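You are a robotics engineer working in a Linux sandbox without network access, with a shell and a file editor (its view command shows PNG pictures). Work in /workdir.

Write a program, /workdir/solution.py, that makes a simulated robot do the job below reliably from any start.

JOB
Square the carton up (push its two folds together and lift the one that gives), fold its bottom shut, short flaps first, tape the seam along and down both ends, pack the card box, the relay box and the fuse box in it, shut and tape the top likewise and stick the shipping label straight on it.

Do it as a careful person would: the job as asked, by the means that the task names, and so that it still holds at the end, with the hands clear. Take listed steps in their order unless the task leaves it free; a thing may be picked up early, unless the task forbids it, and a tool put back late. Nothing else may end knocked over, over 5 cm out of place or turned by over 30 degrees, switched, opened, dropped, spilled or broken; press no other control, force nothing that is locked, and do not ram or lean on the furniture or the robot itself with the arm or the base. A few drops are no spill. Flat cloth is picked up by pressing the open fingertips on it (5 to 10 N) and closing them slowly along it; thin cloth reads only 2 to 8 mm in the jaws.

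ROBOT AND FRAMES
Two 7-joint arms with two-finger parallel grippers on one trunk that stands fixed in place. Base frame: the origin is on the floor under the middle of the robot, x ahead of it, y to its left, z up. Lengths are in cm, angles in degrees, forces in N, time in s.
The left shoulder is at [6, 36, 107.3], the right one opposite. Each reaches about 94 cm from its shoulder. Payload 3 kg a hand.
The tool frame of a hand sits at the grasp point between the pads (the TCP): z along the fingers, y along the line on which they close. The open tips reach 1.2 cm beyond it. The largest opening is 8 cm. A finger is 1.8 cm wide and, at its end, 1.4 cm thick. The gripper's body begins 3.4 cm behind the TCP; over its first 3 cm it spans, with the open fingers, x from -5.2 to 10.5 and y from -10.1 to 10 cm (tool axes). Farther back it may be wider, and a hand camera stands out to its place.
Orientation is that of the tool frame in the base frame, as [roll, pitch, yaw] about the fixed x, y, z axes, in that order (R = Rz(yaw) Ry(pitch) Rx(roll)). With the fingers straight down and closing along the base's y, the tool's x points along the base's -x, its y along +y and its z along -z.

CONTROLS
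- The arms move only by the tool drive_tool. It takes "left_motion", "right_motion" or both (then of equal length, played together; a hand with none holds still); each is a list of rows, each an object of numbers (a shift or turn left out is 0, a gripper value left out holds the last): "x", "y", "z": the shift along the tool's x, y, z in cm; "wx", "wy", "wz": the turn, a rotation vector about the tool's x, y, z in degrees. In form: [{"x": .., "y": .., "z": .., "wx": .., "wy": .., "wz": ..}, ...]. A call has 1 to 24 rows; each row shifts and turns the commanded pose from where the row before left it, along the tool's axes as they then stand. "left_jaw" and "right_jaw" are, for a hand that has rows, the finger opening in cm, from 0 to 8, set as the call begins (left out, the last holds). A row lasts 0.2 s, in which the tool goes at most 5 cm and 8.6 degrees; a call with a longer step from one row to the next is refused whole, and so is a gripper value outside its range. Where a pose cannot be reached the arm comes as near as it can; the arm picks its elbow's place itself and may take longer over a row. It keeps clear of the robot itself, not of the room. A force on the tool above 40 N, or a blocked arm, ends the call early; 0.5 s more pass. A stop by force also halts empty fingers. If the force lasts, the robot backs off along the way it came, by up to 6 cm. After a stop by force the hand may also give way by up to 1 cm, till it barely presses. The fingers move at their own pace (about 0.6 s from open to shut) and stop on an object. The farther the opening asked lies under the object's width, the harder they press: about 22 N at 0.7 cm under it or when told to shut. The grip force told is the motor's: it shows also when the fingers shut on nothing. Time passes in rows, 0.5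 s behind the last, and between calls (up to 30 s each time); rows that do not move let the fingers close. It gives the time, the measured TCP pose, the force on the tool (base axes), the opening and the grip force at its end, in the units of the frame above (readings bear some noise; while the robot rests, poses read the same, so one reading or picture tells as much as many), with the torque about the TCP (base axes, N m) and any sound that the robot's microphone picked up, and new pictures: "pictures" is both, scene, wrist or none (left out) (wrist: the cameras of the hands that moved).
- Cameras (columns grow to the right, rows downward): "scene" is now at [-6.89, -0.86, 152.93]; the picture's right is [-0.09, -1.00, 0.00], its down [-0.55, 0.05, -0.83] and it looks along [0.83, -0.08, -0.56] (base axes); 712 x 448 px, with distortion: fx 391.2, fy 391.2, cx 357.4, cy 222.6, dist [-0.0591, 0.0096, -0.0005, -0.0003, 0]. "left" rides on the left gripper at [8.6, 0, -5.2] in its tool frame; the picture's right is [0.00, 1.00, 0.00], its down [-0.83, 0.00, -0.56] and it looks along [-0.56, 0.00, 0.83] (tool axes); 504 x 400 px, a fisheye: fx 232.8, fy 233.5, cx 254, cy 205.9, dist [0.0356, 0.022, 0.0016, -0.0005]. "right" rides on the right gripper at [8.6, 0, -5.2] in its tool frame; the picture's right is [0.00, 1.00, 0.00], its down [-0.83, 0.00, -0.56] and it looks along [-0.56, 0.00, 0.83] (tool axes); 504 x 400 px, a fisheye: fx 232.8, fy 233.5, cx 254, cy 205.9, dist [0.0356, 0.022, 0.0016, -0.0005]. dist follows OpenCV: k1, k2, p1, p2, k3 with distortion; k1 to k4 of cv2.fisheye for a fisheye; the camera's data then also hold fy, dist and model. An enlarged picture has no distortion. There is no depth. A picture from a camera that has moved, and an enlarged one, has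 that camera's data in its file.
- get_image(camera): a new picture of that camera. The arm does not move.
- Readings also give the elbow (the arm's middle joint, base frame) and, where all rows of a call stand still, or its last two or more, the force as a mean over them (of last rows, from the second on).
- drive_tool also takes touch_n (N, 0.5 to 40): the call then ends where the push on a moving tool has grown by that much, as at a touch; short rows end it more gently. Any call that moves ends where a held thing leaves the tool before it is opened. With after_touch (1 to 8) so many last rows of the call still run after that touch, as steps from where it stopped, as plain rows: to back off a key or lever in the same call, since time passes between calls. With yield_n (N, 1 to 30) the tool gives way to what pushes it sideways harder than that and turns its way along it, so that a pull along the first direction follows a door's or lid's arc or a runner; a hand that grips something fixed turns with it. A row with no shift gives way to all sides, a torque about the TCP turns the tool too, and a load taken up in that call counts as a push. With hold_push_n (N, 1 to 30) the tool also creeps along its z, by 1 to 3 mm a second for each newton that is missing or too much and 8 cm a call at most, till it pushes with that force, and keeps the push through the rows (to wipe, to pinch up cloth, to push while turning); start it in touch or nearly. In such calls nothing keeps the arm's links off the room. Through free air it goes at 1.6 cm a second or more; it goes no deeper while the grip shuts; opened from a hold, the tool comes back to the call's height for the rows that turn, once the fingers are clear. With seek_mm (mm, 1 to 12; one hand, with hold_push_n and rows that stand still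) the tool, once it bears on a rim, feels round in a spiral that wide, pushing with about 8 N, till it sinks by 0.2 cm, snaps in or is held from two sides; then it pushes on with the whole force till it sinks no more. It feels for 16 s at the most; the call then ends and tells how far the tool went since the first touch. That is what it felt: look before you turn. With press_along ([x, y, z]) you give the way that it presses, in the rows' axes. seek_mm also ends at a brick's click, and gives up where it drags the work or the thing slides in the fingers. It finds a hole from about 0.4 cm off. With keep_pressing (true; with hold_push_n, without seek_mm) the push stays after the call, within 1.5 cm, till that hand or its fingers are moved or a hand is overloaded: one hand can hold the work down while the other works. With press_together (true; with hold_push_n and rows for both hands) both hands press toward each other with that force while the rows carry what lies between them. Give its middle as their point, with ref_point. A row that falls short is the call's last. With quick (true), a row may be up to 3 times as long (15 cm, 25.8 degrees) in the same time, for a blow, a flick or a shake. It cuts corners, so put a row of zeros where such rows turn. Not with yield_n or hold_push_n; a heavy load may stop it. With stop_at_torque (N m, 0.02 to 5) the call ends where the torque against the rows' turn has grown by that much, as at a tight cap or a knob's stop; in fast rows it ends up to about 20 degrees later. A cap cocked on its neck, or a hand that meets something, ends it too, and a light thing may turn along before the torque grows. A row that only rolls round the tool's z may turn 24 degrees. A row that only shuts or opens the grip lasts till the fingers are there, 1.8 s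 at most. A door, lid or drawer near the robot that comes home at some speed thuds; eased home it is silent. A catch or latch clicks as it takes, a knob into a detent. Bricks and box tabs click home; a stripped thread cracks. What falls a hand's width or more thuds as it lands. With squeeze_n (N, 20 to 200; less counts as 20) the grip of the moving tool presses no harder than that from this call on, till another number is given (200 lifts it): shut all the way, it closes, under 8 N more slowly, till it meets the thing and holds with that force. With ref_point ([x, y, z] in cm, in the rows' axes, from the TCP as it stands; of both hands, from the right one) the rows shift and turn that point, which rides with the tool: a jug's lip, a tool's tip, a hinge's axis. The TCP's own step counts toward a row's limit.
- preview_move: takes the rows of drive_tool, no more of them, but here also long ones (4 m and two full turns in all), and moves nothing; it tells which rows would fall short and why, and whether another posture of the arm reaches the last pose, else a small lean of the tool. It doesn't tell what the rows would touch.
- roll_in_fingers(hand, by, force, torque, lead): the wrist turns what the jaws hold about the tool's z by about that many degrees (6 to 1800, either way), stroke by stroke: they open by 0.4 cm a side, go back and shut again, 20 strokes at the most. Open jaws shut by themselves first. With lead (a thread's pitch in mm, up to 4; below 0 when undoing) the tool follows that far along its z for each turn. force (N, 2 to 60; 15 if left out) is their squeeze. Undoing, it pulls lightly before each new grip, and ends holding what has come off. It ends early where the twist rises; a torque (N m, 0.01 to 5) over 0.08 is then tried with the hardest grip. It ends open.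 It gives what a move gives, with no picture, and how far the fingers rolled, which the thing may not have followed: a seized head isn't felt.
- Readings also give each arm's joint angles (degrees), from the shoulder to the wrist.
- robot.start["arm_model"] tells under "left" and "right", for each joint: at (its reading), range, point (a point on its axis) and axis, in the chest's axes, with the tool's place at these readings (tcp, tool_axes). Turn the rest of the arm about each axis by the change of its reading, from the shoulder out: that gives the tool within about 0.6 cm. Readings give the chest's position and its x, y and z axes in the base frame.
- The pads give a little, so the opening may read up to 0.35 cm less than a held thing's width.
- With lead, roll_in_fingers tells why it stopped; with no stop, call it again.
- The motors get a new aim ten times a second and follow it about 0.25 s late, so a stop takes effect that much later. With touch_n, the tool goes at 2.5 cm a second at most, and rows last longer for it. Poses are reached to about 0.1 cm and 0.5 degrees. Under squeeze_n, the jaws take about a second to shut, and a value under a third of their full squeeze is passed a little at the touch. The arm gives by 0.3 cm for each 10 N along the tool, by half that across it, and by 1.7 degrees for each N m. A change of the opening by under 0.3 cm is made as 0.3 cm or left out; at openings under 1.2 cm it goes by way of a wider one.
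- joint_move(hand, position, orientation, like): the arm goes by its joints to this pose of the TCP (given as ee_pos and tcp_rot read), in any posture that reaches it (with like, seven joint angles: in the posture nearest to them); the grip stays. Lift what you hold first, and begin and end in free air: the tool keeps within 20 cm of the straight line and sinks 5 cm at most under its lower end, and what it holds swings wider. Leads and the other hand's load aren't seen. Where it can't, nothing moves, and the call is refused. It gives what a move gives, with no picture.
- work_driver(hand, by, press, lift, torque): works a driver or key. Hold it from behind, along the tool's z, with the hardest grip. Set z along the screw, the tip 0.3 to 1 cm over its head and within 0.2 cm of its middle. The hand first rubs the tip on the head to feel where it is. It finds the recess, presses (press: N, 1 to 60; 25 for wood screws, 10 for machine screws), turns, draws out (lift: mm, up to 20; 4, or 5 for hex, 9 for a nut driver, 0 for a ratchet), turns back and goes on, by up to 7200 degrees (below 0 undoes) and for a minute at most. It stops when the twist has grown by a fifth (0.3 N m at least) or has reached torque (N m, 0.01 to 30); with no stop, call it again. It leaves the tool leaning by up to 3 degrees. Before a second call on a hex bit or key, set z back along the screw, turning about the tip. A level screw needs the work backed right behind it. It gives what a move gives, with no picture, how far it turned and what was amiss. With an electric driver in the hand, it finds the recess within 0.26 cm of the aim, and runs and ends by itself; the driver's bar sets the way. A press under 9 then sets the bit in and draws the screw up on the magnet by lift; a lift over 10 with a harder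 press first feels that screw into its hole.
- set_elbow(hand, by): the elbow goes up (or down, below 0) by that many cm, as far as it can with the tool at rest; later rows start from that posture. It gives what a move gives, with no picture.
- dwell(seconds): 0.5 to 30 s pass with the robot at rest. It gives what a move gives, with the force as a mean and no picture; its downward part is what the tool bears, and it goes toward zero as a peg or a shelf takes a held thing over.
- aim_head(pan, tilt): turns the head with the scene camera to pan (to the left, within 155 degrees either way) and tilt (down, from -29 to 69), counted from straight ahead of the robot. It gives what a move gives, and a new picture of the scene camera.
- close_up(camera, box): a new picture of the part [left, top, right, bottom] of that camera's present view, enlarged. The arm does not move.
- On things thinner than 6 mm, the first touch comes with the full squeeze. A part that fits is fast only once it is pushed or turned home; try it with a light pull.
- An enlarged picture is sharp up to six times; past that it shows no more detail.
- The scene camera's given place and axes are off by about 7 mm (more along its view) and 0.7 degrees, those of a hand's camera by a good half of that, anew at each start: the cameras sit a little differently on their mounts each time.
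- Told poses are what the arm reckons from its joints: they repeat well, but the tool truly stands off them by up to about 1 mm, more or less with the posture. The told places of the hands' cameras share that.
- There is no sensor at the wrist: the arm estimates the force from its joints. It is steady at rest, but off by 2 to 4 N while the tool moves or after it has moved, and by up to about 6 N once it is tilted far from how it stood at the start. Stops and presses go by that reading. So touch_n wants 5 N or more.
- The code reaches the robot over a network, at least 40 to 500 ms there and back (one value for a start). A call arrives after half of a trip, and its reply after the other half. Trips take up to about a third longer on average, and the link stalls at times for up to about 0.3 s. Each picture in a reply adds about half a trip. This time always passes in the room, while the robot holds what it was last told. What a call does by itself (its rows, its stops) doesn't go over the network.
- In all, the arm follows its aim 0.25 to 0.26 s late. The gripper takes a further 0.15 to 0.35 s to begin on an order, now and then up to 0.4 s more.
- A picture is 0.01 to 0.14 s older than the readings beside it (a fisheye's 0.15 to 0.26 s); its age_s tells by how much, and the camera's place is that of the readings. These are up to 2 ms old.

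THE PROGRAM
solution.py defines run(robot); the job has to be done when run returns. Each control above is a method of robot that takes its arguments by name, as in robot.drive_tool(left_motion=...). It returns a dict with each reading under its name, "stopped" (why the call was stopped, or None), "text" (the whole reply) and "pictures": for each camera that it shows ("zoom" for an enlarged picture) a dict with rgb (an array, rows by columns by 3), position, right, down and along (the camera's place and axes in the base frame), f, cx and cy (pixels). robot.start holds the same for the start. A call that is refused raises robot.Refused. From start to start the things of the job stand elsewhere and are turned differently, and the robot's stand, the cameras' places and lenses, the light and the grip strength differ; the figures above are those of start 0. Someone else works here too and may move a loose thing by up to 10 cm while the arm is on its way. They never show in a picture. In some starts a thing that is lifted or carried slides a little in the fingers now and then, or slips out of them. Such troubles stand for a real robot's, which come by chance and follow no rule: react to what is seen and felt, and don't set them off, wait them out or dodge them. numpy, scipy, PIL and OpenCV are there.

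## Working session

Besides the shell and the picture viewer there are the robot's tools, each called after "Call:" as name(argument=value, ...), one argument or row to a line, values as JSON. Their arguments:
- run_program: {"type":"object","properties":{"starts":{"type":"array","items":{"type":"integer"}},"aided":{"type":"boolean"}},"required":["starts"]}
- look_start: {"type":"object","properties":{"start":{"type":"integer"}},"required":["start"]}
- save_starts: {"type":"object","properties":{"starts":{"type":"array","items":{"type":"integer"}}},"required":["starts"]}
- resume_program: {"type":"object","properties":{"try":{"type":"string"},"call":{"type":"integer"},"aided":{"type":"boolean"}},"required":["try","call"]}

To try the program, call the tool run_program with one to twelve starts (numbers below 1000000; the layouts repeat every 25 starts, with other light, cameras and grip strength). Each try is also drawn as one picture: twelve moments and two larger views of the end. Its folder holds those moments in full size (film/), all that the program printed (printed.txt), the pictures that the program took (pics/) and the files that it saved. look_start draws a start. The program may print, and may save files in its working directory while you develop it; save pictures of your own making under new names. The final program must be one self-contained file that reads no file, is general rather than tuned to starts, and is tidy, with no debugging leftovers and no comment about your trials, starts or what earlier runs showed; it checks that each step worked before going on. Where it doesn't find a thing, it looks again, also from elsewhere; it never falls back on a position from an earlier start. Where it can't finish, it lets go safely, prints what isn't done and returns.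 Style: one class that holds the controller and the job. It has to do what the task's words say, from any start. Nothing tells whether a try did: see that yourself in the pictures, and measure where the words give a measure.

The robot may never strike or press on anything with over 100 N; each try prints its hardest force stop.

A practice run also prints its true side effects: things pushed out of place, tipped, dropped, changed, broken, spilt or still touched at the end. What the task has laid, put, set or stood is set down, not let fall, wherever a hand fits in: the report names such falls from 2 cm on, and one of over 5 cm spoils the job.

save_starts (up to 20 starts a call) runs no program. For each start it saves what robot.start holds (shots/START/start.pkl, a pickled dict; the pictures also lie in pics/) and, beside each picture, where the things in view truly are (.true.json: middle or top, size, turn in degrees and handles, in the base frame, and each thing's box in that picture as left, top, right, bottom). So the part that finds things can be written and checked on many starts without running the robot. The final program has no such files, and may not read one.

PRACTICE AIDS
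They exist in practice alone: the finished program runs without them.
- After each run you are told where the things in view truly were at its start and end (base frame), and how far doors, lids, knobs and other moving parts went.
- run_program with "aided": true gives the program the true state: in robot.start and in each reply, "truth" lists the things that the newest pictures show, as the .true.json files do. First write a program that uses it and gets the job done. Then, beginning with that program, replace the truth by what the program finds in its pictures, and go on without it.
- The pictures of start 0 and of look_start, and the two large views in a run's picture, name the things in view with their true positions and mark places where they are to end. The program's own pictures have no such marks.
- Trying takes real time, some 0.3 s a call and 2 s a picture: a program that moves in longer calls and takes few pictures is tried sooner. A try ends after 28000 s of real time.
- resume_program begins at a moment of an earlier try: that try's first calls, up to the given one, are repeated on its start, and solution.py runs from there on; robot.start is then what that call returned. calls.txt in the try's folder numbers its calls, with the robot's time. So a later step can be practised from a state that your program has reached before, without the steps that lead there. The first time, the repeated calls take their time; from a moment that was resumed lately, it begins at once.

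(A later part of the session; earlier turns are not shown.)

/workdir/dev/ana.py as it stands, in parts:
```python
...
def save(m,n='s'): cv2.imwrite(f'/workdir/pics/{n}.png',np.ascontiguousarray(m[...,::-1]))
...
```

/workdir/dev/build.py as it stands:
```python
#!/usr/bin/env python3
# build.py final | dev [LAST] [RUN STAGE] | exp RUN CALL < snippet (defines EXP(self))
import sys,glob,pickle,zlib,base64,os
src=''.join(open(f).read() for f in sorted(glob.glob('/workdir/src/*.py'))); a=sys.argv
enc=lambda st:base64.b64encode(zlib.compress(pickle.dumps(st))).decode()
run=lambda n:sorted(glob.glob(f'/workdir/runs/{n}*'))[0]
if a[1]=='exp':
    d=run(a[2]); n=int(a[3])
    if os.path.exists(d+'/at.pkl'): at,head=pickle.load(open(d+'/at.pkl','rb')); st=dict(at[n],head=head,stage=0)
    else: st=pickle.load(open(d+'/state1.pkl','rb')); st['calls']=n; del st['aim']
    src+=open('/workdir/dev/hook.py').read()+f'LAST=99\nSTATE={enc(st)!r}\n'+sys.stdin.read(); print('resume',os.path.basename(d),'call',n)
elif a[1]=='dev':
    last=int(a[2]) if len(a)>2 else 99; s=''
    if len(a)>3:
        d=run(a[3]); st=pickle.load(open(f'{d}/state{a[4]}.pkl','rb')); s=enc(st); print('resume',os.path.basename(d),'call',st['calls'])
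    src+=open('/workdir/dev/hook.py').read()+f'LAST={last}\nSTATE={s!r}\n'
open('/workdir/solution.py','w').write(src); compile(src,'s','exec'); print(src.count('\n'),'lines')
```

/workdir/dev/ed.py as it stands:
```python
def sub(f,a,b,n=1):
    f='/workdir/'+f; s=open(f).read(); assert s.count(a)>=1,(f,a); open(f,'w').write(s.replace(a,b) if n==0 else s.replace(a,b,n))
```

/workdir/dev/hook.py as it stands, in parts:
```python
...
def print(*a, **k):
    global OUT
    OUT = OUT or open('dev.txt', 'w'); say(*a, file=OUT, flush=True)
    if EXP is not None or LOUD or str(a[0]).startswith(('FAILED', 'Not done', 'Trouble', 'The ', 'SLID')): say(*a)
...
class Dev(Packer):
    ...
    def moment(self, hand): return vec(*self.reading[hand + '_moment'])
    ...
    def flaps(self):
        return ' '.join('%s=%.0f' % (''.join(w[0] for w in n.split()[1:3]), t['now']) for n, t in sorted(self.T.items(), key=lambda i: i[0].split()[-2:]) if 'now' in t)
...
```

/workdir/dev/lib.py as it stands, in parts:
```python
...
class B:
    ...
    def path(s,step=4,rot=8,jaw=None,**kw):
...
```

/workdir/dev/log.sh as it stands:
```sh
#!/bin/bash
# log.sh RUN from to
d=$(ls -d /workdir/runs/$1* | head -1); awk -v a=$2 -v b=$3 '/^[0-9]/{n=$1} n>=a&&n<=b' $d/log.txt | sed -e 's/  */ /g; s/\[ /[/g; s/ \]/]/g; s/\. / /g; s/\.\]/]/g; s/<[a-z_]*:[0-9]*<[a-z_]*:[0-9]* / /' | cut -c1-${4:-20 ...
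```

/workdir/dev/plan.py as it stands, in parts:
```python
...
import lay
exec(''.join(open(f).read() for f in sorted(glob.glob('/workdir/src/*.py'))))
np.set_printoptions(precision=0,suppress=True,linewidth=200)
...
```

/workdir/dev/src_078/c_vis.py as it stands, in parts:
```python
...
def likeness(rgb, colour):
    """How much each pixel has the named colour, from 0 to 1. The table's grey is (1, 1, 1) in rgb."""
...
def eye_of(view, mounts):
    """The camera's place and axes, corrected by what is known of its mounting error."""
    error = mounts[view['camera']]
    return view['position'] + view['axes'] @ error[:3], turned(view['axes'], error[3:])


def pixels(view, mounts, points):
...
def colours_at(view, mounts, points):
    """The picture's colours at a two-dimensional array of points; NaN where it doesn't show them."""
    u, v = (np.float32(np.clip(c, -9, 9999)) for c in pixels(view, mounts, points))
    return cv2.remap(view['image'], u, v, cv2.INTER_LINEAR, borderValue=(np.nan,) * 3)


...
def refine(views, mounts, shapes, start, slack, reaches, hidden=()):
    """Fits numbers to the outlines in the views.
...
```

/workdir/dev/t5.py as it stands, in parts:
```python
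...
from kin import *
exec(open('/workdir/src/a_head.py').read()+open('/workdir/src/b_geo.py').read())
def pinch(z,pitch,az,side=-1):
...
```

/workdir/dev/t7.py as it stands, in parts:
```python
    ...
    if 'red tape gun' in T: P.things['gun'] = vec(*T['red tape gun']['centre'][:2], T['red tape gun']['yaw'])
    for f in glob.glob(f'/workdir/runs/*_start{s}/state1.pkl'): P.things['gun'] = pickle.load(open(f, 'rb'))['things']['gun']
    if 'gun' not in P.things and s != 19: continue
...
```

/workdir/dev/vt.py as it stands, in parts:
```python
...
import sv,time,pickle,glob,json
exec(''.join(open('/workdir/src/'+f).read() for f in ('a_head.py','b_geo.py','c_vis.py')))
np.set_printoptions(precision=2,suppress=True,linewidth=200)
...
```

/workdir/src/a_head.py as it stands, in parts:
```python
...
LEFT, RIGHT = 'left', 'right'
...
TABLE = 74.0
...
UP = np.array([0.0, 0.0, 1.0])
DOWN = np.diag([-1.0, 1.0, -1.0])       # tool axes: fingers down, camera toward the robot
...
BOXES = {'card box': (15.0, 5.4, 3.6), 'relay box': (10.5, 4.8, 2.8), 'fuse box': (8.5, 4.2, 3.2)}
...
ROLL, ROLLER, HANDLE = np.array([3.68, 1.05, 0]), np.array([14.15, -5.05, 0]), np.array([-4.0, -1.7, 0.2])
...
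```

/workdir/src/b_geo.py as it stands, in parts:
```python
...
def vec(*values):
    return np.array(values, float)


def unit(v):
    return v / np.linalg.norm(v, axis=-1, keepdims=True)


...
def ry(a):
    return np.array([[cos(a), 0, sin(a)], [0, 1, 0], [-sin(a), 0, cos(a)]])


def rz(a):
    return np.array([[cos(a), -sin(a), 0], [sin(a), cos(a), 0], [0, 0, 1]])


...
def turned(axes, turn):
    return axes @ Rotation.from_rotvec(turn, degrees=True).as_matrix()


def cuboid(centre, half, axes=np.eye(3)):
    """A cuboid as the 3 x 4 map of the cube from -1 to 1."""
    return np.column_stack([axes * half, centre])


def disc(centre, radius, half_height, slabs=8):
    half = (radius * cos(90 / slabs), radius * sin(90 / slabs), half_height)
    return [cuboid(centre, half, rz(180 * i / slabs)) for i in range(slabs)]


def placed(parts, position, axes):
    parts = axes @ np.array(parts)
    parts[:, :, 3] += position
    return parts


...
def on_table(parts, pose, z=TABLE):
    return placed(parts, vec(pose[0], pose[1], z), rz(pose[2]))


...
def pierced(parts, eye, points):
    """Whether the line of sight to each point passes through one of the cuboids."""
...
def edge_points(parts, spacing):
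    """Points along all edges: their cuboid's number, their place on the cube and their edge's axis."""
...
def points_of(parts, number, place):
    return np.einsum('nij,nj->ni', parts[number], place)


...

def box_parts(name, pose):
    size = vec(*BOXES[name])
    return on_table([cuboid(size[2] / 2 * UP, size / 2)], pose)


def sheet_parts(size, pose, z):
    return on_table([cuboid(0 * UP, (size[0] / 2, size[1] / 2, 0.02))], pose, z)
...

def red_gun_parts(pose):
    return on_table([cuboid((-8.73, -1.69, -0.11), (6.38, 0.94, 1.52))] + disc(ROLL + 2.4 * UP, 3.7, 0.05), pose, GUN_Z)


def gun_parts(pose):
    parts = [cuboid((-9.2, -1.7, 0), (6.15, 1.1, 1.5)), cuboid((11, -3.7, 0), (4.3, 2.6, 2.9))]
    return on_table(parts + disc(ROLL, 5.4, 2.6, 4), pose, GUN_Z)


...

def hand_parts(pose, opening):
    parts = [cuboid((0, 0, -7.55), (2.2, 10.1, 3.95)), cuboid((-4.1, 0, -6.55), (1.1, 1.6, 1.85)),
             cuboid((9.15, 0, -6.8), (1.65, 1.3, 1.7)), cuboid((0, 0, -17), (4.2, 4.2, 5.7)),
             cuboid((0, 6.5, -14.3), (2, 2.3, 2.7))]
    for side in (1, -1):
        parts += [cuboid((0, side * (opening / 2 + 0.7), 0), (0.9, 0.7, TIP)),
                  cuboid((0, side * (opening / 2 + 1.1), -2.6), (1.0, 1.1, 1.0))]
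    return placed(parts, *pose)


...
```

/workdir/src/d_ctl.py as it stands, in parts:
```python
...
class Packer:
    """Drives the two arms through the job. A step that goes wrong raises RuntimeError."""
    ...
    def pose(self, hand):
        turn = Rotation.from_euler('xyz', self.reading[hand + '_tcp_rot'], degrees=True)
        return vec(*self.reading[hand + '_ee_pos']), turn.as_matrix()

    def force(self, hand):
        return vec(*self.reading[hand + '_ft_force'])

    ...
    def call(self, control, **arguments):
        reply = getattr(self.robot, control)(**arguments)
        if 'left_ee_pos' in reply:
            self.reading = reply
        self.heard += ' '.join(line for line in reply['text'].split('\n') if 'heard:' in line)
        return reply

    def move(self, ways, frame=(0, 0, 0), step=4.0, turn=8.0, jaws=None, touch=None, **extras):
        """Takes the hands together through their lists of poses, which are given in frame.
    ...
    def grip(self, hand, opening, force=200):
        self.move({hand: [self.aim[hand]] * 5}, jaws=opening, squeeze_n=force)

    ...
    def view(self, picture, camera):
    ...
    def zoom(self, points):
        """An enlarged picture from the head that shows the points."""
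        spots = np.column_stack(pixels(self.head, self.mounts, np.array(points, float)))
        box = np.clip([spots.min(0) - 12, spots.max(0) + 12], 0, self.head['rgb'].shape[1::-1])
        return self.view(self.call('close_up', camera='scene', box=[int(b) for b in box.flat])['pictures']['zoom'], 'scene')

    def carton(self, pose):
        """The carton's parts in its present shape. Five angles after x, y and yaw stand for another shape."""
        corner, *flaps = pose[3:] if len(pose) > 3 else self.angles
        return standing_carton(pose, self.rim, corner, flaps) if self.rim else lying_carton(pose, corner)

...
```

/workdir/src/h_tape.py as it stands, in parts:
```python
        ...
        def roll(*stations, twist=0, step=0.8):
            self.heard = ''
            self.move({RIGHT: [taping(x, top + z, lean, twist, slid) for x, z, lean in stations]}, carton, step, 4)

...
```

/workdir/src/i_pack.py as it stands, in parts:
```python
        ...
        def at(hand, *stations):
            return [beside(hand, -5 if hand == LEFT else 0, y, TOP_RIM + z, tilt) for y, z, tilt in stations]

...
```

```bash
cd /workdir && for s in 2 3 4 5 6 7 9 10 11 12 16 17; do echo "-- $s"; dev/log.sh 083_start$s 1 999 | grep -B4 -A3 "pack_boxes:1257" | grep -v "grip:597" | cut -c1-75 | sed -e 's/ M\[.*//' | awk '{printf "%s | ", $0} END {print ""}' | sed -e 's/[0-9]* d [a-z_]*:[0-9]* r//g; s/the right forearm leant on something, up to//g'; done; for s in 2 3 4 5 6 7 9 10 11 12 16 17; do echo "$s: $(grep 'fit carton l+r' runs/083_start$s/dev.txt | head -4 | sed -e 's/.*l+r//; s/] .*/]/' | tr '\n' ' ') $(dev/log.sh 083_start$s 1 999 | grep -m1 slide_flat:957 | sed -e 's/M\[[^|]*//g' | cut -c20-)"; done
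```

```text
-- 2
 [64.6 -19.6 80] F[2 0 -2] |  [64.6 -19.7 78.6] F[2 0 -2] |  [64.6 -19.6 83.4] F[2 0 -2] |  [68.4 -20.1 78.9] F[11 -4 26] |  [66.3 -19.7 76.6] F[1 -3 12] |  >  17 N | 
-- 3
 [64.8 -19.7 79.8] F[1 1 -1] |  [64.8 -19.7 78.6] F[2 2 -1] |  [64.8 -19.7 83.3] F[3 -1 -0] |  [68.6 -20.1 78.8] F[14 -5 27] |  [66.3 -19.8 76.5] F[-0 -6 11] |  >  10 N | 
-- 4
 [64.5 -19.8 79.9] F[-2 0 -3] |  [64.4 -19.9 78.6] F[-1 0 -2] |  [64.4 -19.8 83.4] F[-0 -1 -1] |  [67.5 -20.2 77.3] F[-1 -2 1] |  [66.6 -20.1 77.3] F[-2 -0 -1] |  [66.6 -20.1 101.3] F[-1 -1 -0] | 
-- 5
 [64.8 -19.6 79.8] F[1 -0 -1] |  [64.8 -19.6 78.6] F[-0 1 -0] |  [64.7 -19.7 83.3] F[1 0 -0] |  [67.8 -20 77.3] F[-0 0 0] |  [67 -19.9 77.3] F[-0 1 -0] |  [67 -20 101.4] F[0 0 -0] | 
-- 6
 [64.9 -19.5 80] F[-0 0 3] |  [64.9 -19.4 78.6] F[-1 0 2] |  [64.9 -19.4 83.4] F[0 1 2] |  [68.8 -19.9 78.9] F[11 -2 27] |  [66.4 -19.5 76.6] F[-4 -1 17] |  >  14 N | 
-- 7
 [64.5 -19.6 79.9] F[-1 -2 1] |  [64.5 -19.6 78.6] F[-2 -1 0] |  [64.5 -19.6 83.4] F[-1 -2 1] |  [67.5 -20 77.3] F[0 -2 2] |  [66.8 -19.9 77.3] F[-1 0 0] |  [66.7 -19.9 101.4] F[-1 -1 1] | 
-- 9
 [64.8 -19.6 79.9] F[-0 0 -1] |  [64.8 -19.6 78.6] F[-2 -2 2] |  [64.7 -19.6 83.4] F[-1 -1 0] |  [68.6 -19.9 78.8] F[10 -1 25] |  [66.2 -19.8 76.6] F[-2 -6 14] |  >  13 N | 
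-- 10
 [64.5 -19.8 79.9] F[0 0 -0] |  [64.5 -19.8 78.6] F[-0 0 -0] |  [64.5 -19.8 83.4] F[0 -0 -0] |  [67.5 -20.1 77.3] F[1 -0 1] |  [66.6 -20 77.4] F[1 -0 0] |  [66.6 -20.1 101.4] F[0 0 -1] | 
-- 11
 [64.6 -19.9 79.9] F[-0 0 -1] |  [64.6 -19.9 78.7] F[0 2 0] |  [64.6 -19.9 83.4] F[-1 1 -1] |  [67.6 -20.3 77.4] F[0 -1 2] |  [66.8 -20.2 77.4] F[0 -1 2] |  [66.8 -20.2 101.4] F[1 -1 -1] | 
-- 12
 [64.5 -19.8 79.9] F[2 0 -2] |  [64.5 -19.8 78.6] F[2 1 -2] |  [64.5 -19.8 83.4] F[2 -1 -1] |  [67.6 -20.1 77.4] F[2 0 -1] |  [66.7 -20 77.4] F[2 -0 -1] |  [66.8 -20 101.4] F[2 -1 -0] | 
-- 16
 [66 -19.4 79.9] F[3 -0 -0] |  [66 -19.4 78.6] F[3 -0 1] |  [65.9 -19.4 83.4] F[2 0 1] |  [68.9 -20 77.4] F[2 -0 3] |  [68.1 -19.8 77.4] F[1 1 2] |  [68.1 -19.9 101.4] F[1 0 0] | 
-- 17
 [64.1 -19.8 79.9] F[1 -1 1] |  [64.1 -19.8 78.6] F[1 0 0] |  [64.1 -19.8 83.4] F[1 0 -0] |  [67.1 -20.1 77.3] F[1 -0 3] |  [66.2 -20 77.4] F[2 0 1] |  [66.2 -20.1 101.4] F[2 -0 -0] | 
2:  [ 75.2 -18.2 -16.4]  [ 65.3 -15.8   0.5]  [ 65.3 -15.8   0.6]  [ 65.1 -15.9   1.2]   l [60.3 -3.2 75.8] F[0 7 3] | r [60.2 -45.8 75.8] F[3 -5 -1] 
3:  [ 73.9 -18.6   0. ]  [ 64.5 -16.    1.5]  [ 64.3 -16.1   1.5]  [ 67.7 -20.1  89.6  90.6  -0.   -1.2   0.2   0.1]   l [60.1 -3 75.6] F[-1 10 2] | r [60 -46 75.8] F[2 -12 -0] 
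4:  [ 69.7 -20.   15.4]  [ 63.7 -16.3  -0.1]  [ 68.8 -16.3   0. ]  [ 65.2 -16.1  -0.1]   l [55.1 -3.4 75.6] F[3 10 -2] | r [55 -45.7 75.8] F[-1 -10 1] 
5:  [ 72.5 -13.7 -17. ]  [ 63.7 -16.1   0.6]  [ 63.7 -16.7   0.4]  [ 67.7 -19.9  89.9  89.9   0.   -1.7   0.5  -0.6]   l [60.4 -3 75.7] F[-0 12 -0] | r [60.2 -46 75.8] F[0 -14 -0] 
6:  [ 66.1 -23.2   3.6]  [ 63.6 -15.8   1. ]  [ 63.5 -15.6   1.4]  [ 67.4 -19.8  91.6  88.9  -0.    0.   -0.2  -0.4]   l [63.2 -3 75.7] F[-0 7 1] | r [63.2 -46 75.8] F[0 -9 0] 
7:  [ 72.4 -16.7  16.8]  [ 64.3 -16.    0.3]  [ 65.7 -16.1   0.1]  [ 64.7 -16.    1.4]   l [52 -3.4 75.6] F[-1 8 -0] | r [51.9 -45.7 75.8] F[0 -8 -0] 
9:  [ 73.9 -28.5   0.1]  [ 64.4 -15.9   0.8]  [ 64.1 -16.5   0.7]  [ 67.7 -19.9  89.6  90.2  -0.    1.1  -0.7   0.4]  7 l [60.2 -3 75.7] F[-0 6 2] | r [60.1 -46.1 75.8] F[2 -8 -0] 
10:  [ 73.8 -13.6  -0.2]  [ 64.5 -15.9   1.8]  [ 64.2 -17.    2. ]  [ 67.8 -20.1  89.4  90.3  -0.   -0.    0.5   0.9]   l [60.2 -3 75.8] F[4 10 -1] | r [60.1 -45.9 75.7] F[2 -8 -1] 
11:  [ 66.  -20.1   2.6]  [ 63.8 -16.    2.1]  [ 63.7 -16.9   2. ]  [ 67.7 -20.   88.8  91.5  -0.   -2.2   1.3  -0.2]   l [60.2 -3 75.8] F[-0 7 1] | r [60.1 -46.1 75.8] F[-1 -10 1] 
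12:  [ 73.8 -18.6   0. ]  [ 65.4 -15.9   0.3]  [ 65.4 -16.    0.4]  [ 63.7 -16.1   0.9]   l [60.3 -3.2 75.8] F[2 12 -2] | r [60.1 -45.8 75.7] F[3 -9 -0] 
16:  [ 69.7 -27.1   7.8]  [ 68.4 -16.    0.3]  [ 68.2 -16.3   0.3]  [ 70.3 -20.   89.6  90.3  -0.   -0.5   0.1  -1.2]   l [68.2 -3 75.6] F[2 8 -1] | r [68.1 -46.1 75.8] F[4 -9 -0] 
17:  [ 71.1 -27.8  -3.8]  [ 63.2 -16.1   0.3]  [ 63.2 -16.2   0.2]  [ 67.5 -20.   89.8  89.9  -0.   -0.2  -0.    0.9]   l [63 -3 75.7] F[-0 8 -1] | r [62.9 -46 75.9] F[0 -12 -1] 
```

```bash
cd /workdir && n=$(grep -m1 "pack_boxes:1257" runs/083_start9/log.txt | cut -d' ' -f1); echo $n; python3 dev/build.py exp 083_start9 $((n-1)) <<'E'
def EXP(self):
    def pushing(x, z):
        return vec(x, 0, TABLE + z), ry(6) @ rz(90) @ DOWN @ ry(16)
    c = self.things['carton']; print(c)
    def st(tag):
        self.T.clear(); self.call('get_image', camera='scene'); self.call('get_image', camera='right')
        t = self.T.get('card box', {})
        print(tag, self.pose(RIGHT)[0].round(1), self.aim[RIGHT][0].round(1), self.force(RIGHT), self.moment(RIGHT), t.get('centre'), t.get('tilt'), self.flaps())
    st('start')
    for z in (9, 6.5, 5.5, 4.8, 4.2, 3.7, 3.3):
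        self.move({RIGHT: [pushing(0.2, z)]}, c, step=1.5, jaws=0); st(z)
    self.zoom([(55, -30, 74), (80, -10, 100), (50, -10, 100), (55, -35, 100)])
    self.grip(RIGHT, 8); st('open')
E
```

```text
322
resume 083_start9 call 321
1531 lines
```

Call:
resume_program(
  try="083_start9",
  call=321,
  aided=true,
)

```text
start 9: the program ran to its end; ended at 610 s after 27 calls; force stops 0; side effects: none; picture: runs/086_start9/film.png
truly, at the start (base frame, cm): carton middle [73.8, -28.5, 74.2], turned -90.0 degrees; card box middle [77.2, -8.1, 75.8], turned 92.0 degrees; carton inside top [69.3, -28.5, 82.8], turned -90.0 degrees; relay box middle [82.1, 9.9, 75.4], turned -93.0 degrees; fuse box middle [64.1, 5.9, 75.6], turned -100.0 degrees; shipping label middle [86.8, -4.0, 81.5], turned -90.0 degrees; carton left bottom flap middle [64.8, -25.0, 74.9], turned to 0.0 degrees (shut 90.0, open 0.0); carton front bottom flap middle [64.4, -28.5, 74.2], turned to 0.0 degrees (shut 90.0, open 0.0); carton back bottom flap middle [64.4, -45.5, 75.2], turned to 0.0 degrees (shut 90.0, open 0.0); carton right bottom flap middle [64.8, -49.0, 74.5], turned to -0.0 degrees (shut 90.0, open 0.0); carton left wall middle [73.8, -25.0, 74.9], turned to 2.0 degrees (shut 90.0, open 0.0); carton back wall middle [73.8, -45.5, 75.2], turned to 178.0 degrees (shut 90.0, open 0.0); carton left top flap middle [82.8, -25.0, 74.9], turned to 0.0 degrees (shut 90.0, open 0.0); carton front top flap middle [83.2, -28.5, 74.2], turned to 0.0 degrees (shut 90.0, open 0.0)
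truly, at the end (base frame, cm): carton middle [68.7, -11.3, 79.2], turned -7.0 degrees; card box middle [59.5, -18.8, 76.5], turned -95.0 degrees; carton inside top [67.7, -19.9, 74.8], turned -7.0 degrees; relay box middle [82.1, 9.9, 75.4], turned -93.0 degrees; fuse box middle [71.4, 9.9, 75.6], turned -90.0 degrees; shipping label middle [86.8, -4.0, 81.5], turned -90.0 degrees; carton back bottom flap middle [67.0, -24.3, 74.2], turned to 90.1 degrees (shut 90.0, open 0.0); carton front bottom flap middle [68.2, -15.6, 74.2], turned to 90.1 degrees (shut 90.0, open 0.0); carton right bottom flap middle [75.4, -20.8, 74.6], turned to 89.8 degrees (shut 90.0, open 0.0); carton left bottom flap middle [59.8, -19.1, 74.5], turned to 89.8 degrees (shut 90.0, open 0.0); carton back wall middle [66.5, -28.5, 79.2], turned to 89.5 degrees (shut 90.0, open 0.0); carton right wall middle [79.7, -21.4, 79.2], turned to 90.5 degrees (shut 90.0, open 0.0); carton left wall middle [55.5, -18.5, 79.2], turned to 90.5 degrees (shut 90.0, open 0.0); carton back top flap middle [66.1, -31.6, 87.3], turned to -45.3 degrees (shut 90.0, open 0.0); carton front top flap middle [69.0, -8.3, 87.3], turned to -45.3 degrees (shut 90.0, open 0.0); carton left top flap middle [55.5, -18.5, 88.2], turned to 0.0 degrees (shut 90.0, open 0.0)
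truly, parts that move: carton left bottom flap turns from 90 (shut) to 0 (open) degrees: 0 at the start, 0 to 168.6 on the way, 89.8 at the end; carton front bottom flap turns from 90 (shut) to 0 (open) degrees: 0 at the start, 0 to 90.3 on the way, 90.1 at the end; carton back bottom flap turns from 90 (shut) to 0 (open) degrees: 0 at the start, 0 to 90.3 on the way, 90.1 at the end; carton right bottom flap turns from 90 (shut) to 0 (open) degrees: -0 at the start, -0 to 166.3 on the way, 89.8 at the end; carton left wall turns from 90 (shut) to 0 (open) degrees: 2 at the start, 2 to 134.2 on the way, 90.5 at the end; carton back wall turns from 90 (shut) to 0 (open) degrees: 178 at the start, 45.8 to 178 on the way, 89.5 at the end; carton left top flap turns from 90 (shut) to 0 (open) degrees: 0 at the start, 0 to 0 on the way, 0 at the end; carton front top flap turns from 90 (shut) to 0 (open) degrees: 0 at the start, -91 to 2.8 on the way, -45.3 at the end
[ 67.54 -19.88  -6.72]
start [ 64.7 -19.6  83.4] [ 64.8 -19.6  83.3] [-1.3  0.8 -1.5] [ 0.02 -0.32 -0.13] [63.6, -19.4, 76.5] 0 bw=90 lb=90 bb=90 fb=90 rb=90 lw=90 rw=90 lt=0 bt=-45 ft=-45
9 [ 67.8 -20.   83.1] [ 67.7 -19.9  83. ] [-1.6 -0.6  1. ] [-0.11 -0.24  0.08] [63.6, -19.4, 76.5] 0 bw=90 bb=90 fb=90 rb=90 lb=90 lw=90 rw=90 bt=-45 ft=-45 lt=0 rt=-0
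6.5 [ 67.8 -20.   80.6] [ 67.7 -19.9  80.5] [-0.7  0.7  1.9] [-0.02 -0.27  0.07] [63.6, -19.4, 76.5] 0 bw=90 bb=90 fb=90 rb=90 lb=90 lw=90 rw=90 bt=-45 ft=-45 rt=-0
5.5 [ 67.8 -20.   79.6] [ 67.7 -19.9  79.5] [-0.3  0.   3.1] [ 0.08 -0.24  0.03] [63.6, -19.4, 76.5] 0 bw=90 bb=90 fb=90 rb=90 lb=90 lw=90 rw=90 bt=-45 ft=-45 rt=-0 lt=0
4.8 [ 67.9 -20.   79.2] [ 67.7 -19.9  78.8] [ 2.6 -2.2  6.6] [ 0.19 -0.02  0.06] [63.5, -19.3, 76.6] 11 bw=90 bb=90 fb=90 rb=90 lb=90 lw=90 rw=90 bt=-45 ft=-45 lt=0
4.2 [ 68.  -20.   79.1] [ 67.7 -19.9  78.2] [ 2.2 -3.3 17.2] [0.27 0.04 0.08] [63.6, -19.3, 76.7] 14 bw=90 bb=90 fb=90 rb=90 lb=90 lw=90 rw=90 bt=-45 ft=-45 lt=0
3.7 [ 68.3 -20.   79. ] [ 67.7 -19.9  77.7] [ 3.2 -4.7 23.7] [ 0.24 -0.12  0.08] [63.7, -19.3, 76.9] 18 bw=90 bb=90 fb=90 rb=90 lb=90 lw=90 rw=90 bt=-45 ft=-45 lt=0
3.3 [ 67.8 -20.   77.4] [ 67.7 -19.9  77.3] [ 0.3 -1.5  0.8] [ 0.17 -0.06 -0.13] [62.8, -19.2, 76.5] 0 bw=90 bb=90 fb=90 rb=90 lb=90 lw=90 rw=90 bt=-45 ft=-45 lt=0
open [ 67.8 -20.   77.4] [ 67.7 -19.9  77.3] [ 0.  -1.  -0.3] [ 0.08 -0.02 -0.1 ] [59.5, -18.8, 76.5] 0 bw=90 bb=90 fb=90 rb=90 lb=90 lw=90 rw=90 bt=-45 ft=-45 lt=0
== 0 exp: call 348 t 610 real 19 bw=90 bb=90 fb=90 rb=90 lb=90 lw=90 rw=90 bt=-45 ft=-45 lt=0
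end at stage 1
```

```bash
cd /workdir
ls runs/086_start9/pics/*.png | xargs -n1 basename | tr '\n' ' '; ls runs/083_start9/pics/*zoom.png | tail -16 | xargs -n1 basename | tr '\n' ' '; grep "^==" runs/083_start9/dev.txt | cut -c1-60; cat runs/083_start5/pics/503_right.json | head -50 | tr -d ' \n'; ls runs/078_start17/pics/*.png | tail -14 | xargs -n1 basename | tr '\n' ' '
```

```text
370_scene.png 371_right.png 373_scene.png 374_right.png 376_scene.png 377_right.png 379_scene.png 380_right.png 382_scene.png 383_right.png 385_scene.png 386_right.png 388_scene.png 389_right.png 391_scene.png 392_right.png 393_zoom.png 395_scene.png 396_right.png 330_zoom.png 410_zoom.png 411_zoom.png 440_zoom.png 441_zoom.png 462_zoom.png 463_zoom.png 485_zoom.png 486_zoom.png 532_zoom.png 533_zoom.png 534_zoom.png 545_zoom.png 548_zoom.png 577_zoom.png 578_zoom.png == 0 find the things: call 29 t 38 real 33 bw=178 lb=0 fb=0 
== 1 square the carton up: call 133 t 229 real 159 bw=104 lb
== 2 stand it upside down: call 159 t 276 real 43 bw=90 lb=0
== 3 fold the short bottom flaps: call 176 t 306 real 23 bw=
== 4 turn the carton lengthwise: call 188 t 329 real 20 bw=8
== 5 fold the long bottom flaps: call 205 t 357 real 23 bw=8
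== 6 tape the bottom: call 252 t 459 real 152 bw=90 lb=90 fb
== 7 turn the carton upright: call 279 t 512 real 56 bw=90 l
== 8 open its top: call 295 t 536 real 21 bw=90 lb=90 fb=90 
== 9 pack the boxes: call 406 t 792 real 273 bw=90 lb=90 fb=
== 10 fold the short top flaps: call 428 t 825 real 34 bw=90
== 11 fold the long top flaps: call 450 t 869 real 46 bw=90 
== 12 tape the top: call 496 t 968 real 167 bw=90 lb=90 fb=9
== 13 stick the label on: call 540 t 1040 real 101 bw=90 lb=
== 14 put the gun in its place: call 540 t 1040 real 0 bw=90
{"position":[57.33,-39.99,111.33],"right":[-0.0005,1.0,0.0016],"down":[0.8268,-0.0004,0.5626],"along":[0.5626,0.0015,-0.8268],"f":232.8,"cx":254.0,"cy":205.9,"fy":233.5,"dist":[0.0356,0.022,0.0016,-0.0005],"model":"fisheye","age_s":0.196}165_left.png 167_right.png 177_zoom.png 178_zoom.png 182_right.png 191_zoom.png 198_left.png 200_right.png 209_zoom.png 210_zoom.png 214_right.png 226_right.png 236_left.png 240_scene.png 
```

```bash
cd /workdir && python3 - <<'E'
from PIL import Image
fs=['086_start9/pics/371_right','086_start9/pics/396_right','083_start9/pics/410_zoom','083_start9/pics/486_zoom','083_start9/pics/533_zoom','078_start17/pics/240_scene']
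W=Image.new('RGB',(1500,800))
for i,f in enumerate(fs):
    m=Image.open(f'runs/{f}.png'); m.thumbnail((500,400)); W.paste(m,(i%3*500,i//3*400))
W.save('pics/s.png')
E
```

```text
(no output)
```

View /workdir/pics/s.png

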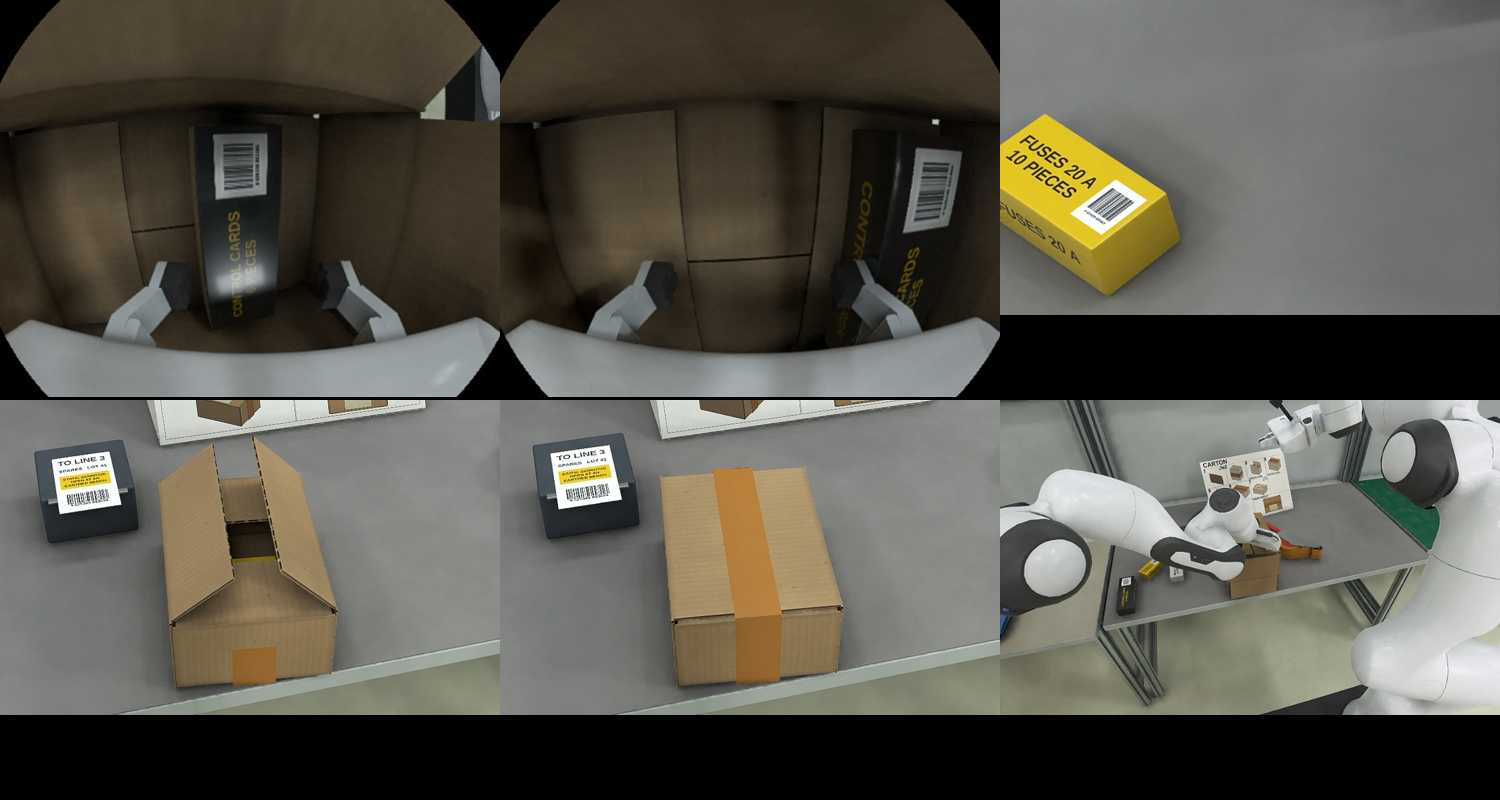

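```bash
cd /workdir && cp -r src dev/src_083 && cat dev/ed.py && python3 - <<'E'
import sys; sys.path.insert(0,'dev')
from ed import sub
sub('src/b_geo.py','''def box_parts(name, pose):
    size = vec(*BOXES[name])
    return on_table([cuboid(size[2] / 2 * UP, size / 2)], pose)


''','')
s=open('src/b_geo.py').read()
a=s.index('def red_gun_parts'); b=s.index('def hand_parts')
s=s[:a]+'''def gun_parts(place, axes):
    """The gun's red handle, its orange roll, the red hub on that, and the head with its side plate."""
    parts = ([cuboid((-8.73, -1.69, -0.11), (6.38, 0.94, 1.52))], disc(ROLL, 5.4, 2.5), disc(ROLL + 2.4 * UP, 3.7, 0.05),
             [cuboid((11, -3.7, 0), (4.3, 2.6, 2.9)), cuboid((4.5, -1.5, -2.8), (7.2, 4.2, 0.1))])
    return [placed(part, place, axes) for part in parts]


'''+s[b:]
open('src/b_geo.py','w').write(s)
s=open('src/c_vis.py').read().rstrip('\n')+'''


def guess_gun(views, mounts, low, high):
    """Roughly, the place and axes of the gun between the corners low and high, however it lies.

    Random poses are rated by the colours that the views show at the handle, the hub and the roll.
    """
    def colours(view, points, red):
        rgb = colours_at(view, mounts, points)
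        return np.nan_to_num(np.where(red, likeness(rgb, 'red'), likeness(rgb, 'orange')) - 0.5)

    ring, middle = np.array([rz(a)[:, 0] for a in range(0, 360, 40)]), vec(-8.7, -1.7, 0)
    marks = np.vstack([middle + np.outer(range(-6, 7), (1, 0, 0)), ROLL + 2.5 * (ring + UP),
                       ROLL + 4.5 * ring + 2.5 * UP, ROLL + 5.2 * ring + UP, ROLL + 5.2 * ring - UP]) - middle
    normals = np.vstack([np.zeros((13, 3)), np.tile(UP, (18, 1)), ring, ring])
    random, count = np.random.default_rng(0), 12000
    cloud = random.uniform(low, high, (500, 500, 3))
    places = cloud.reshape(-1, 3)[np.argsort(-sum(colours(view, cloud, True) for view in views), None)[:200]]
    places, turns = random.choice(places, count), Rotation.from_quat(random.normal(size=(count, 4)))
    for spread in (2, 1.2, 0.7, 0.4, 0):
        axes = turns.as_matrix()
        points = places[:, None] + marks @ np.swapaxes(axes, 1, 2)
        score = sum((colours(view, points, np.arange(len(marks)) < 22)
                     * (((view['position'] - places)[:, None] @ axes)[:, 0] @ normals.T >= 0)).sum(1) for view in views)
        best = random.choice(np.argsort(-score)[:1 + int(30 * spread)], count)
        places = places[best] + random.normal(0, spread / 2, (count, 3))
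        turns = turns[best] * Rotation.from_rotvec(random.normal(0, spread, (count, 3)) * (25, 5, 5), degrees=True)
    return places[0] - turns[0].apply(middle), turns[0].as_matrix()
'''
open('src/c_vis.py','w').write(s)
E
cat > dev/t8.py <<'E'
# t8.py RUN pics... : 6-DOF gun fit offline
import sys,glob,json,pickle,time
from PIL import Image
exec(''.join(open('/workdir/src/'+f).read() for f in ('a_head.py','b_geo.py','c_vis.py','d_ctl.py')))
np.set_printoptions(precision=2,suppress=True,linewidth=200)
d='/workdir/runs/'+sys.argv[1]; at,head=pickle.load(open(d+'/at.pkl','rb'))
P=Packer.__new__(Packer); P.__dict__.update(at[max(at)])
def load(n):
    f=glob.glob(f'{d}/pics/{n}_*.png')[0]; k=json.load(open(f[:-3]+'json')); k={a:(np.array(b) if isinstance(b,list) else b) for a,b in k.items()}
    k['rgb']=np.array(Image.open(f).convert('RGB')); c=f[:-4].split('_')[-1]; return P.view(k,'scene' if c=='zoom' else c)
views=[load(n) for n in sys.argv[2:]]
t=time.time(); place,axes=guess_gun(views,P.mounts,(52,-88,74),(100,-15,100)); print(place,Rotation.from_matrix(axes).as_euler('xyz',degrees=True),time.time()-t)
def shapes(t):
    h,r,_,_=gun_parts(place+t[:3],turned(axes,t[3:])); return [(h,'red'),(r,'orange')]
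hidden=np.vstack([P.carton(P.things['carton']),gun_parts(place,axes)[3][1:]])
n,share=refine(views,P.mounts,shapes,np.zeros(6),(1,1,1,8,8,8),(1.2,.6,.3),hidden); print(n,share,time.time()-t)
ims=[]
for v in views:
    im=np.ascontiguousarray(v['rgb'][...,::-1]); im=cv2.resize(im,None,fx=3,fy=3,interpolation=cv2.INTER_CUBIC); pts=[]
    for parts,col in zip(gun_parts(place+n[:3],turned(axes,n[3:])),((0,255,0),(255,0,0),None,(0,255,255))):
        if col is None: continue
        eye=eye_of(v,P.mounts)[0]; a,b,c=edge_points(parts,.4); p=points_of(parts,a,b); nr=unit(np.cross(parts[a,:,c],p-eye)); k=pierced(parts,eye,p+.01*nr)!=pierced(parts,eye,p-.01*nr)
        for u,w in zip(*pixels(v,P.mounts,p[k])): cv2.circle(im,(int(u*3+1),int(w*3+1)),1,col,-1); pts.append((u*3,w*3))
    lo=np.maximum(np.min(pts,0)-15,0).astype(int); hi=(np.max(pts,0)+15).astype(int); im=im[lo[1]:hi[1],lo[0]:hi[0]]; s=min(370/im.shape[1],330/im.shape[0]); im=cv2.resize(im,None,fx=s,fy=s,interpolation=cv2.INTER_AREA)
    o=np.zeros((331,372,3),np.uint8); o[:im.shape[0],:im.shape[1]]=im; ims.append(o)
cv2.imwrite('/workdir/pics/s.png',np.hstack(ims))
E
python3 dev/t8.py 083_start5 500 503 506 509
```

```text
def sub(f,a,b,n=1):
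    f='/workdir/'+f; s=open(f).read(); assert s.count(a)>=1,(f,a); open(f,'w').write(s.replace(a,b) if n==0 else s.replace(a,b,n))
[ 82.3  -42.33  79.86] [176.23  20.99 -63.37] 0.8605973720550537
[-0.17 -0.36  0.63 23.45 -0.82  0.47] 0.8760504201680672 1.004335880279541
```

View /workdir/pics/s.png

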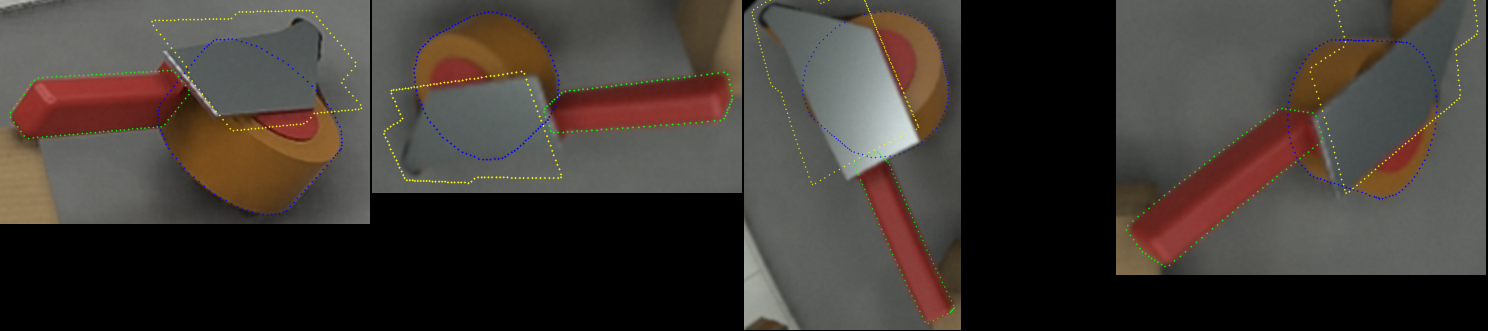

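```bash
cd /workdir && python3 - <<'E'
import sys; sys.path.insert(0,'dev')
from ed import sub
sub('src/b_geo.py','cuboid((4.5, -1.5, -2.8), (7.2, 4.2, 0.1))','cuboid((4.8, -1.3, -2.8), (8.3, 2.7, 0.1))')
E
for s in 2 3 4 5 6 7 9 10 11 12 16 17; do d=runs/083_start$s; r=$(ls $d/pics/*_right.png | grep -v /000 | head -3 | xargs -n1 basename | cut -d_ -f1 | tr '\n' ' '); z=$(ls $d/pics/*_zoom.png | sed -n 3p | xargs basename | cut -d_ -f1); echo "$s $(grep -m1 'fit gun' $d/dev.txt | cut -c13-34) => $(python3 dev/t8.py 083_start$s $z $r | sed -e 's/\([0-9]\.[0-9][0-9]\)[0-9]*/\1/g' | tr '\n' ' ')"; done
```

```text
2  [ 73.9 -59.2   8.5] 0 => [ 73.71 -59.37  76.66] [-4.44 -6.89 12.36] 0.85 [ 0.03  0.19  0.25  4.19  6.88 -3.35] 0.94 0.97 
3  [ 75.8 -60.6   9.8] 0 => [ 75.77 -60.58  76.19] [35.07 10.08  9.23] 0.78 [  0.05  -0.02   0.75 -34.26  -9.84   4.49] 0.88 0.92 
4  [ 80.8 -56.6  -0.2] 0 => [ 80.86 -56.7   76.17] [-2.36  9.12 -3.71] 0.81 [-0.07  0.16  0.76  1.96 -9.07  3.24] 0.95 0.92 
5  [ 76.6 -55.9   8.6] 0 => [ 76.51 -56.    77.17] [-12.03   2.04   8.79] 0.81 [-0.    0.06 -0.16 11.01 -3.08 -0.11] 0.97 0.93 
6  [ 85.3 -61.4 -12.7] 0 => [ 85.66 -61.37  76.06] [ -2.33  13.93 -21.1 ] 0.85 [ -0.39  -0.03   0.74   1.69 -13.9    7.95] 0.94 0.97 
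7  [ 78.3 -54.3  32.3] 0 => [ 84.6  -52.07  71.62] [ 50.4   66.07 -41.37] 0.83 [ 0.31 -0.52 -1.13 -1.7  -0.56 -1.83] 0.16 0.97 
9  [ 75.8 -70.5   9.7] 0 => [ 75.01 -69.93  76.33] [27.   11.95  9.11] 0.88 [  0.78  -0.57   0.55 -26.45 -11.64   3.79] 0.90 1.00 
10  [ 75.5 -55.6   9.6] 0 => [ 75.88 -55.72  76.51] [-5.37  1.81  8.64] 0.90 [-0.33  0.08  0.42  5.29 -2.06  1.18] 0.94 1.04 
11  [ 82.2 -61.9  -4.7] 0 => [ 82.13 -62.08  76.12] [10.35  2.2  -7.09] 0.97 [  0.02   0.18   0.87 -10.82  -1.98   2.53] 0.92 1.11 
12  [ 75.8 -60.6   9.8] 0 => [ 75.72 -60.6   76.31] [30.08  9.98  8.53] 0.91 [  0.1   -0.03   0.62 -29.59  -9.55   4.57] 0.89 1.06 
16  [ 86.4 -65.6  24.3] 0 => [ 86.7  -65.8   75.32] [ 9.1  11.11 17.66] 0.91 [ -0.41   0.23   1.63  -9.44 -10.37   7.18] 0.96 1.04 
17  [ 88.  -67.1  19.1] 0 => [ 88.35 -67.38  75.22] [13.53  6.97 11.85] 0.90 [ -0.44   0.35   1.72 -13.41  -5.99   8.2 ] 0.95 1.03 Traceback (most recent call last):
  File "/workdir/dev/t8.py", line 24, in <module>
    lo=np.maximum(np.min(pts,0)-15,0).astype(int); hi=(np.max(pts,0)+15).astype(int); im=im[lo[1]:hi[1],lo[0]:hi[0]]; s=min(370/im.shape[1],330/im.shape[0]); im=cv2.resize(im,None,fx=s,fy=s,interpolation=cv2.INTER_AREA)
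                                                                                                                                            ~~~^~~~~~~~~~~~
ZeroDivisionError: division by zero
```

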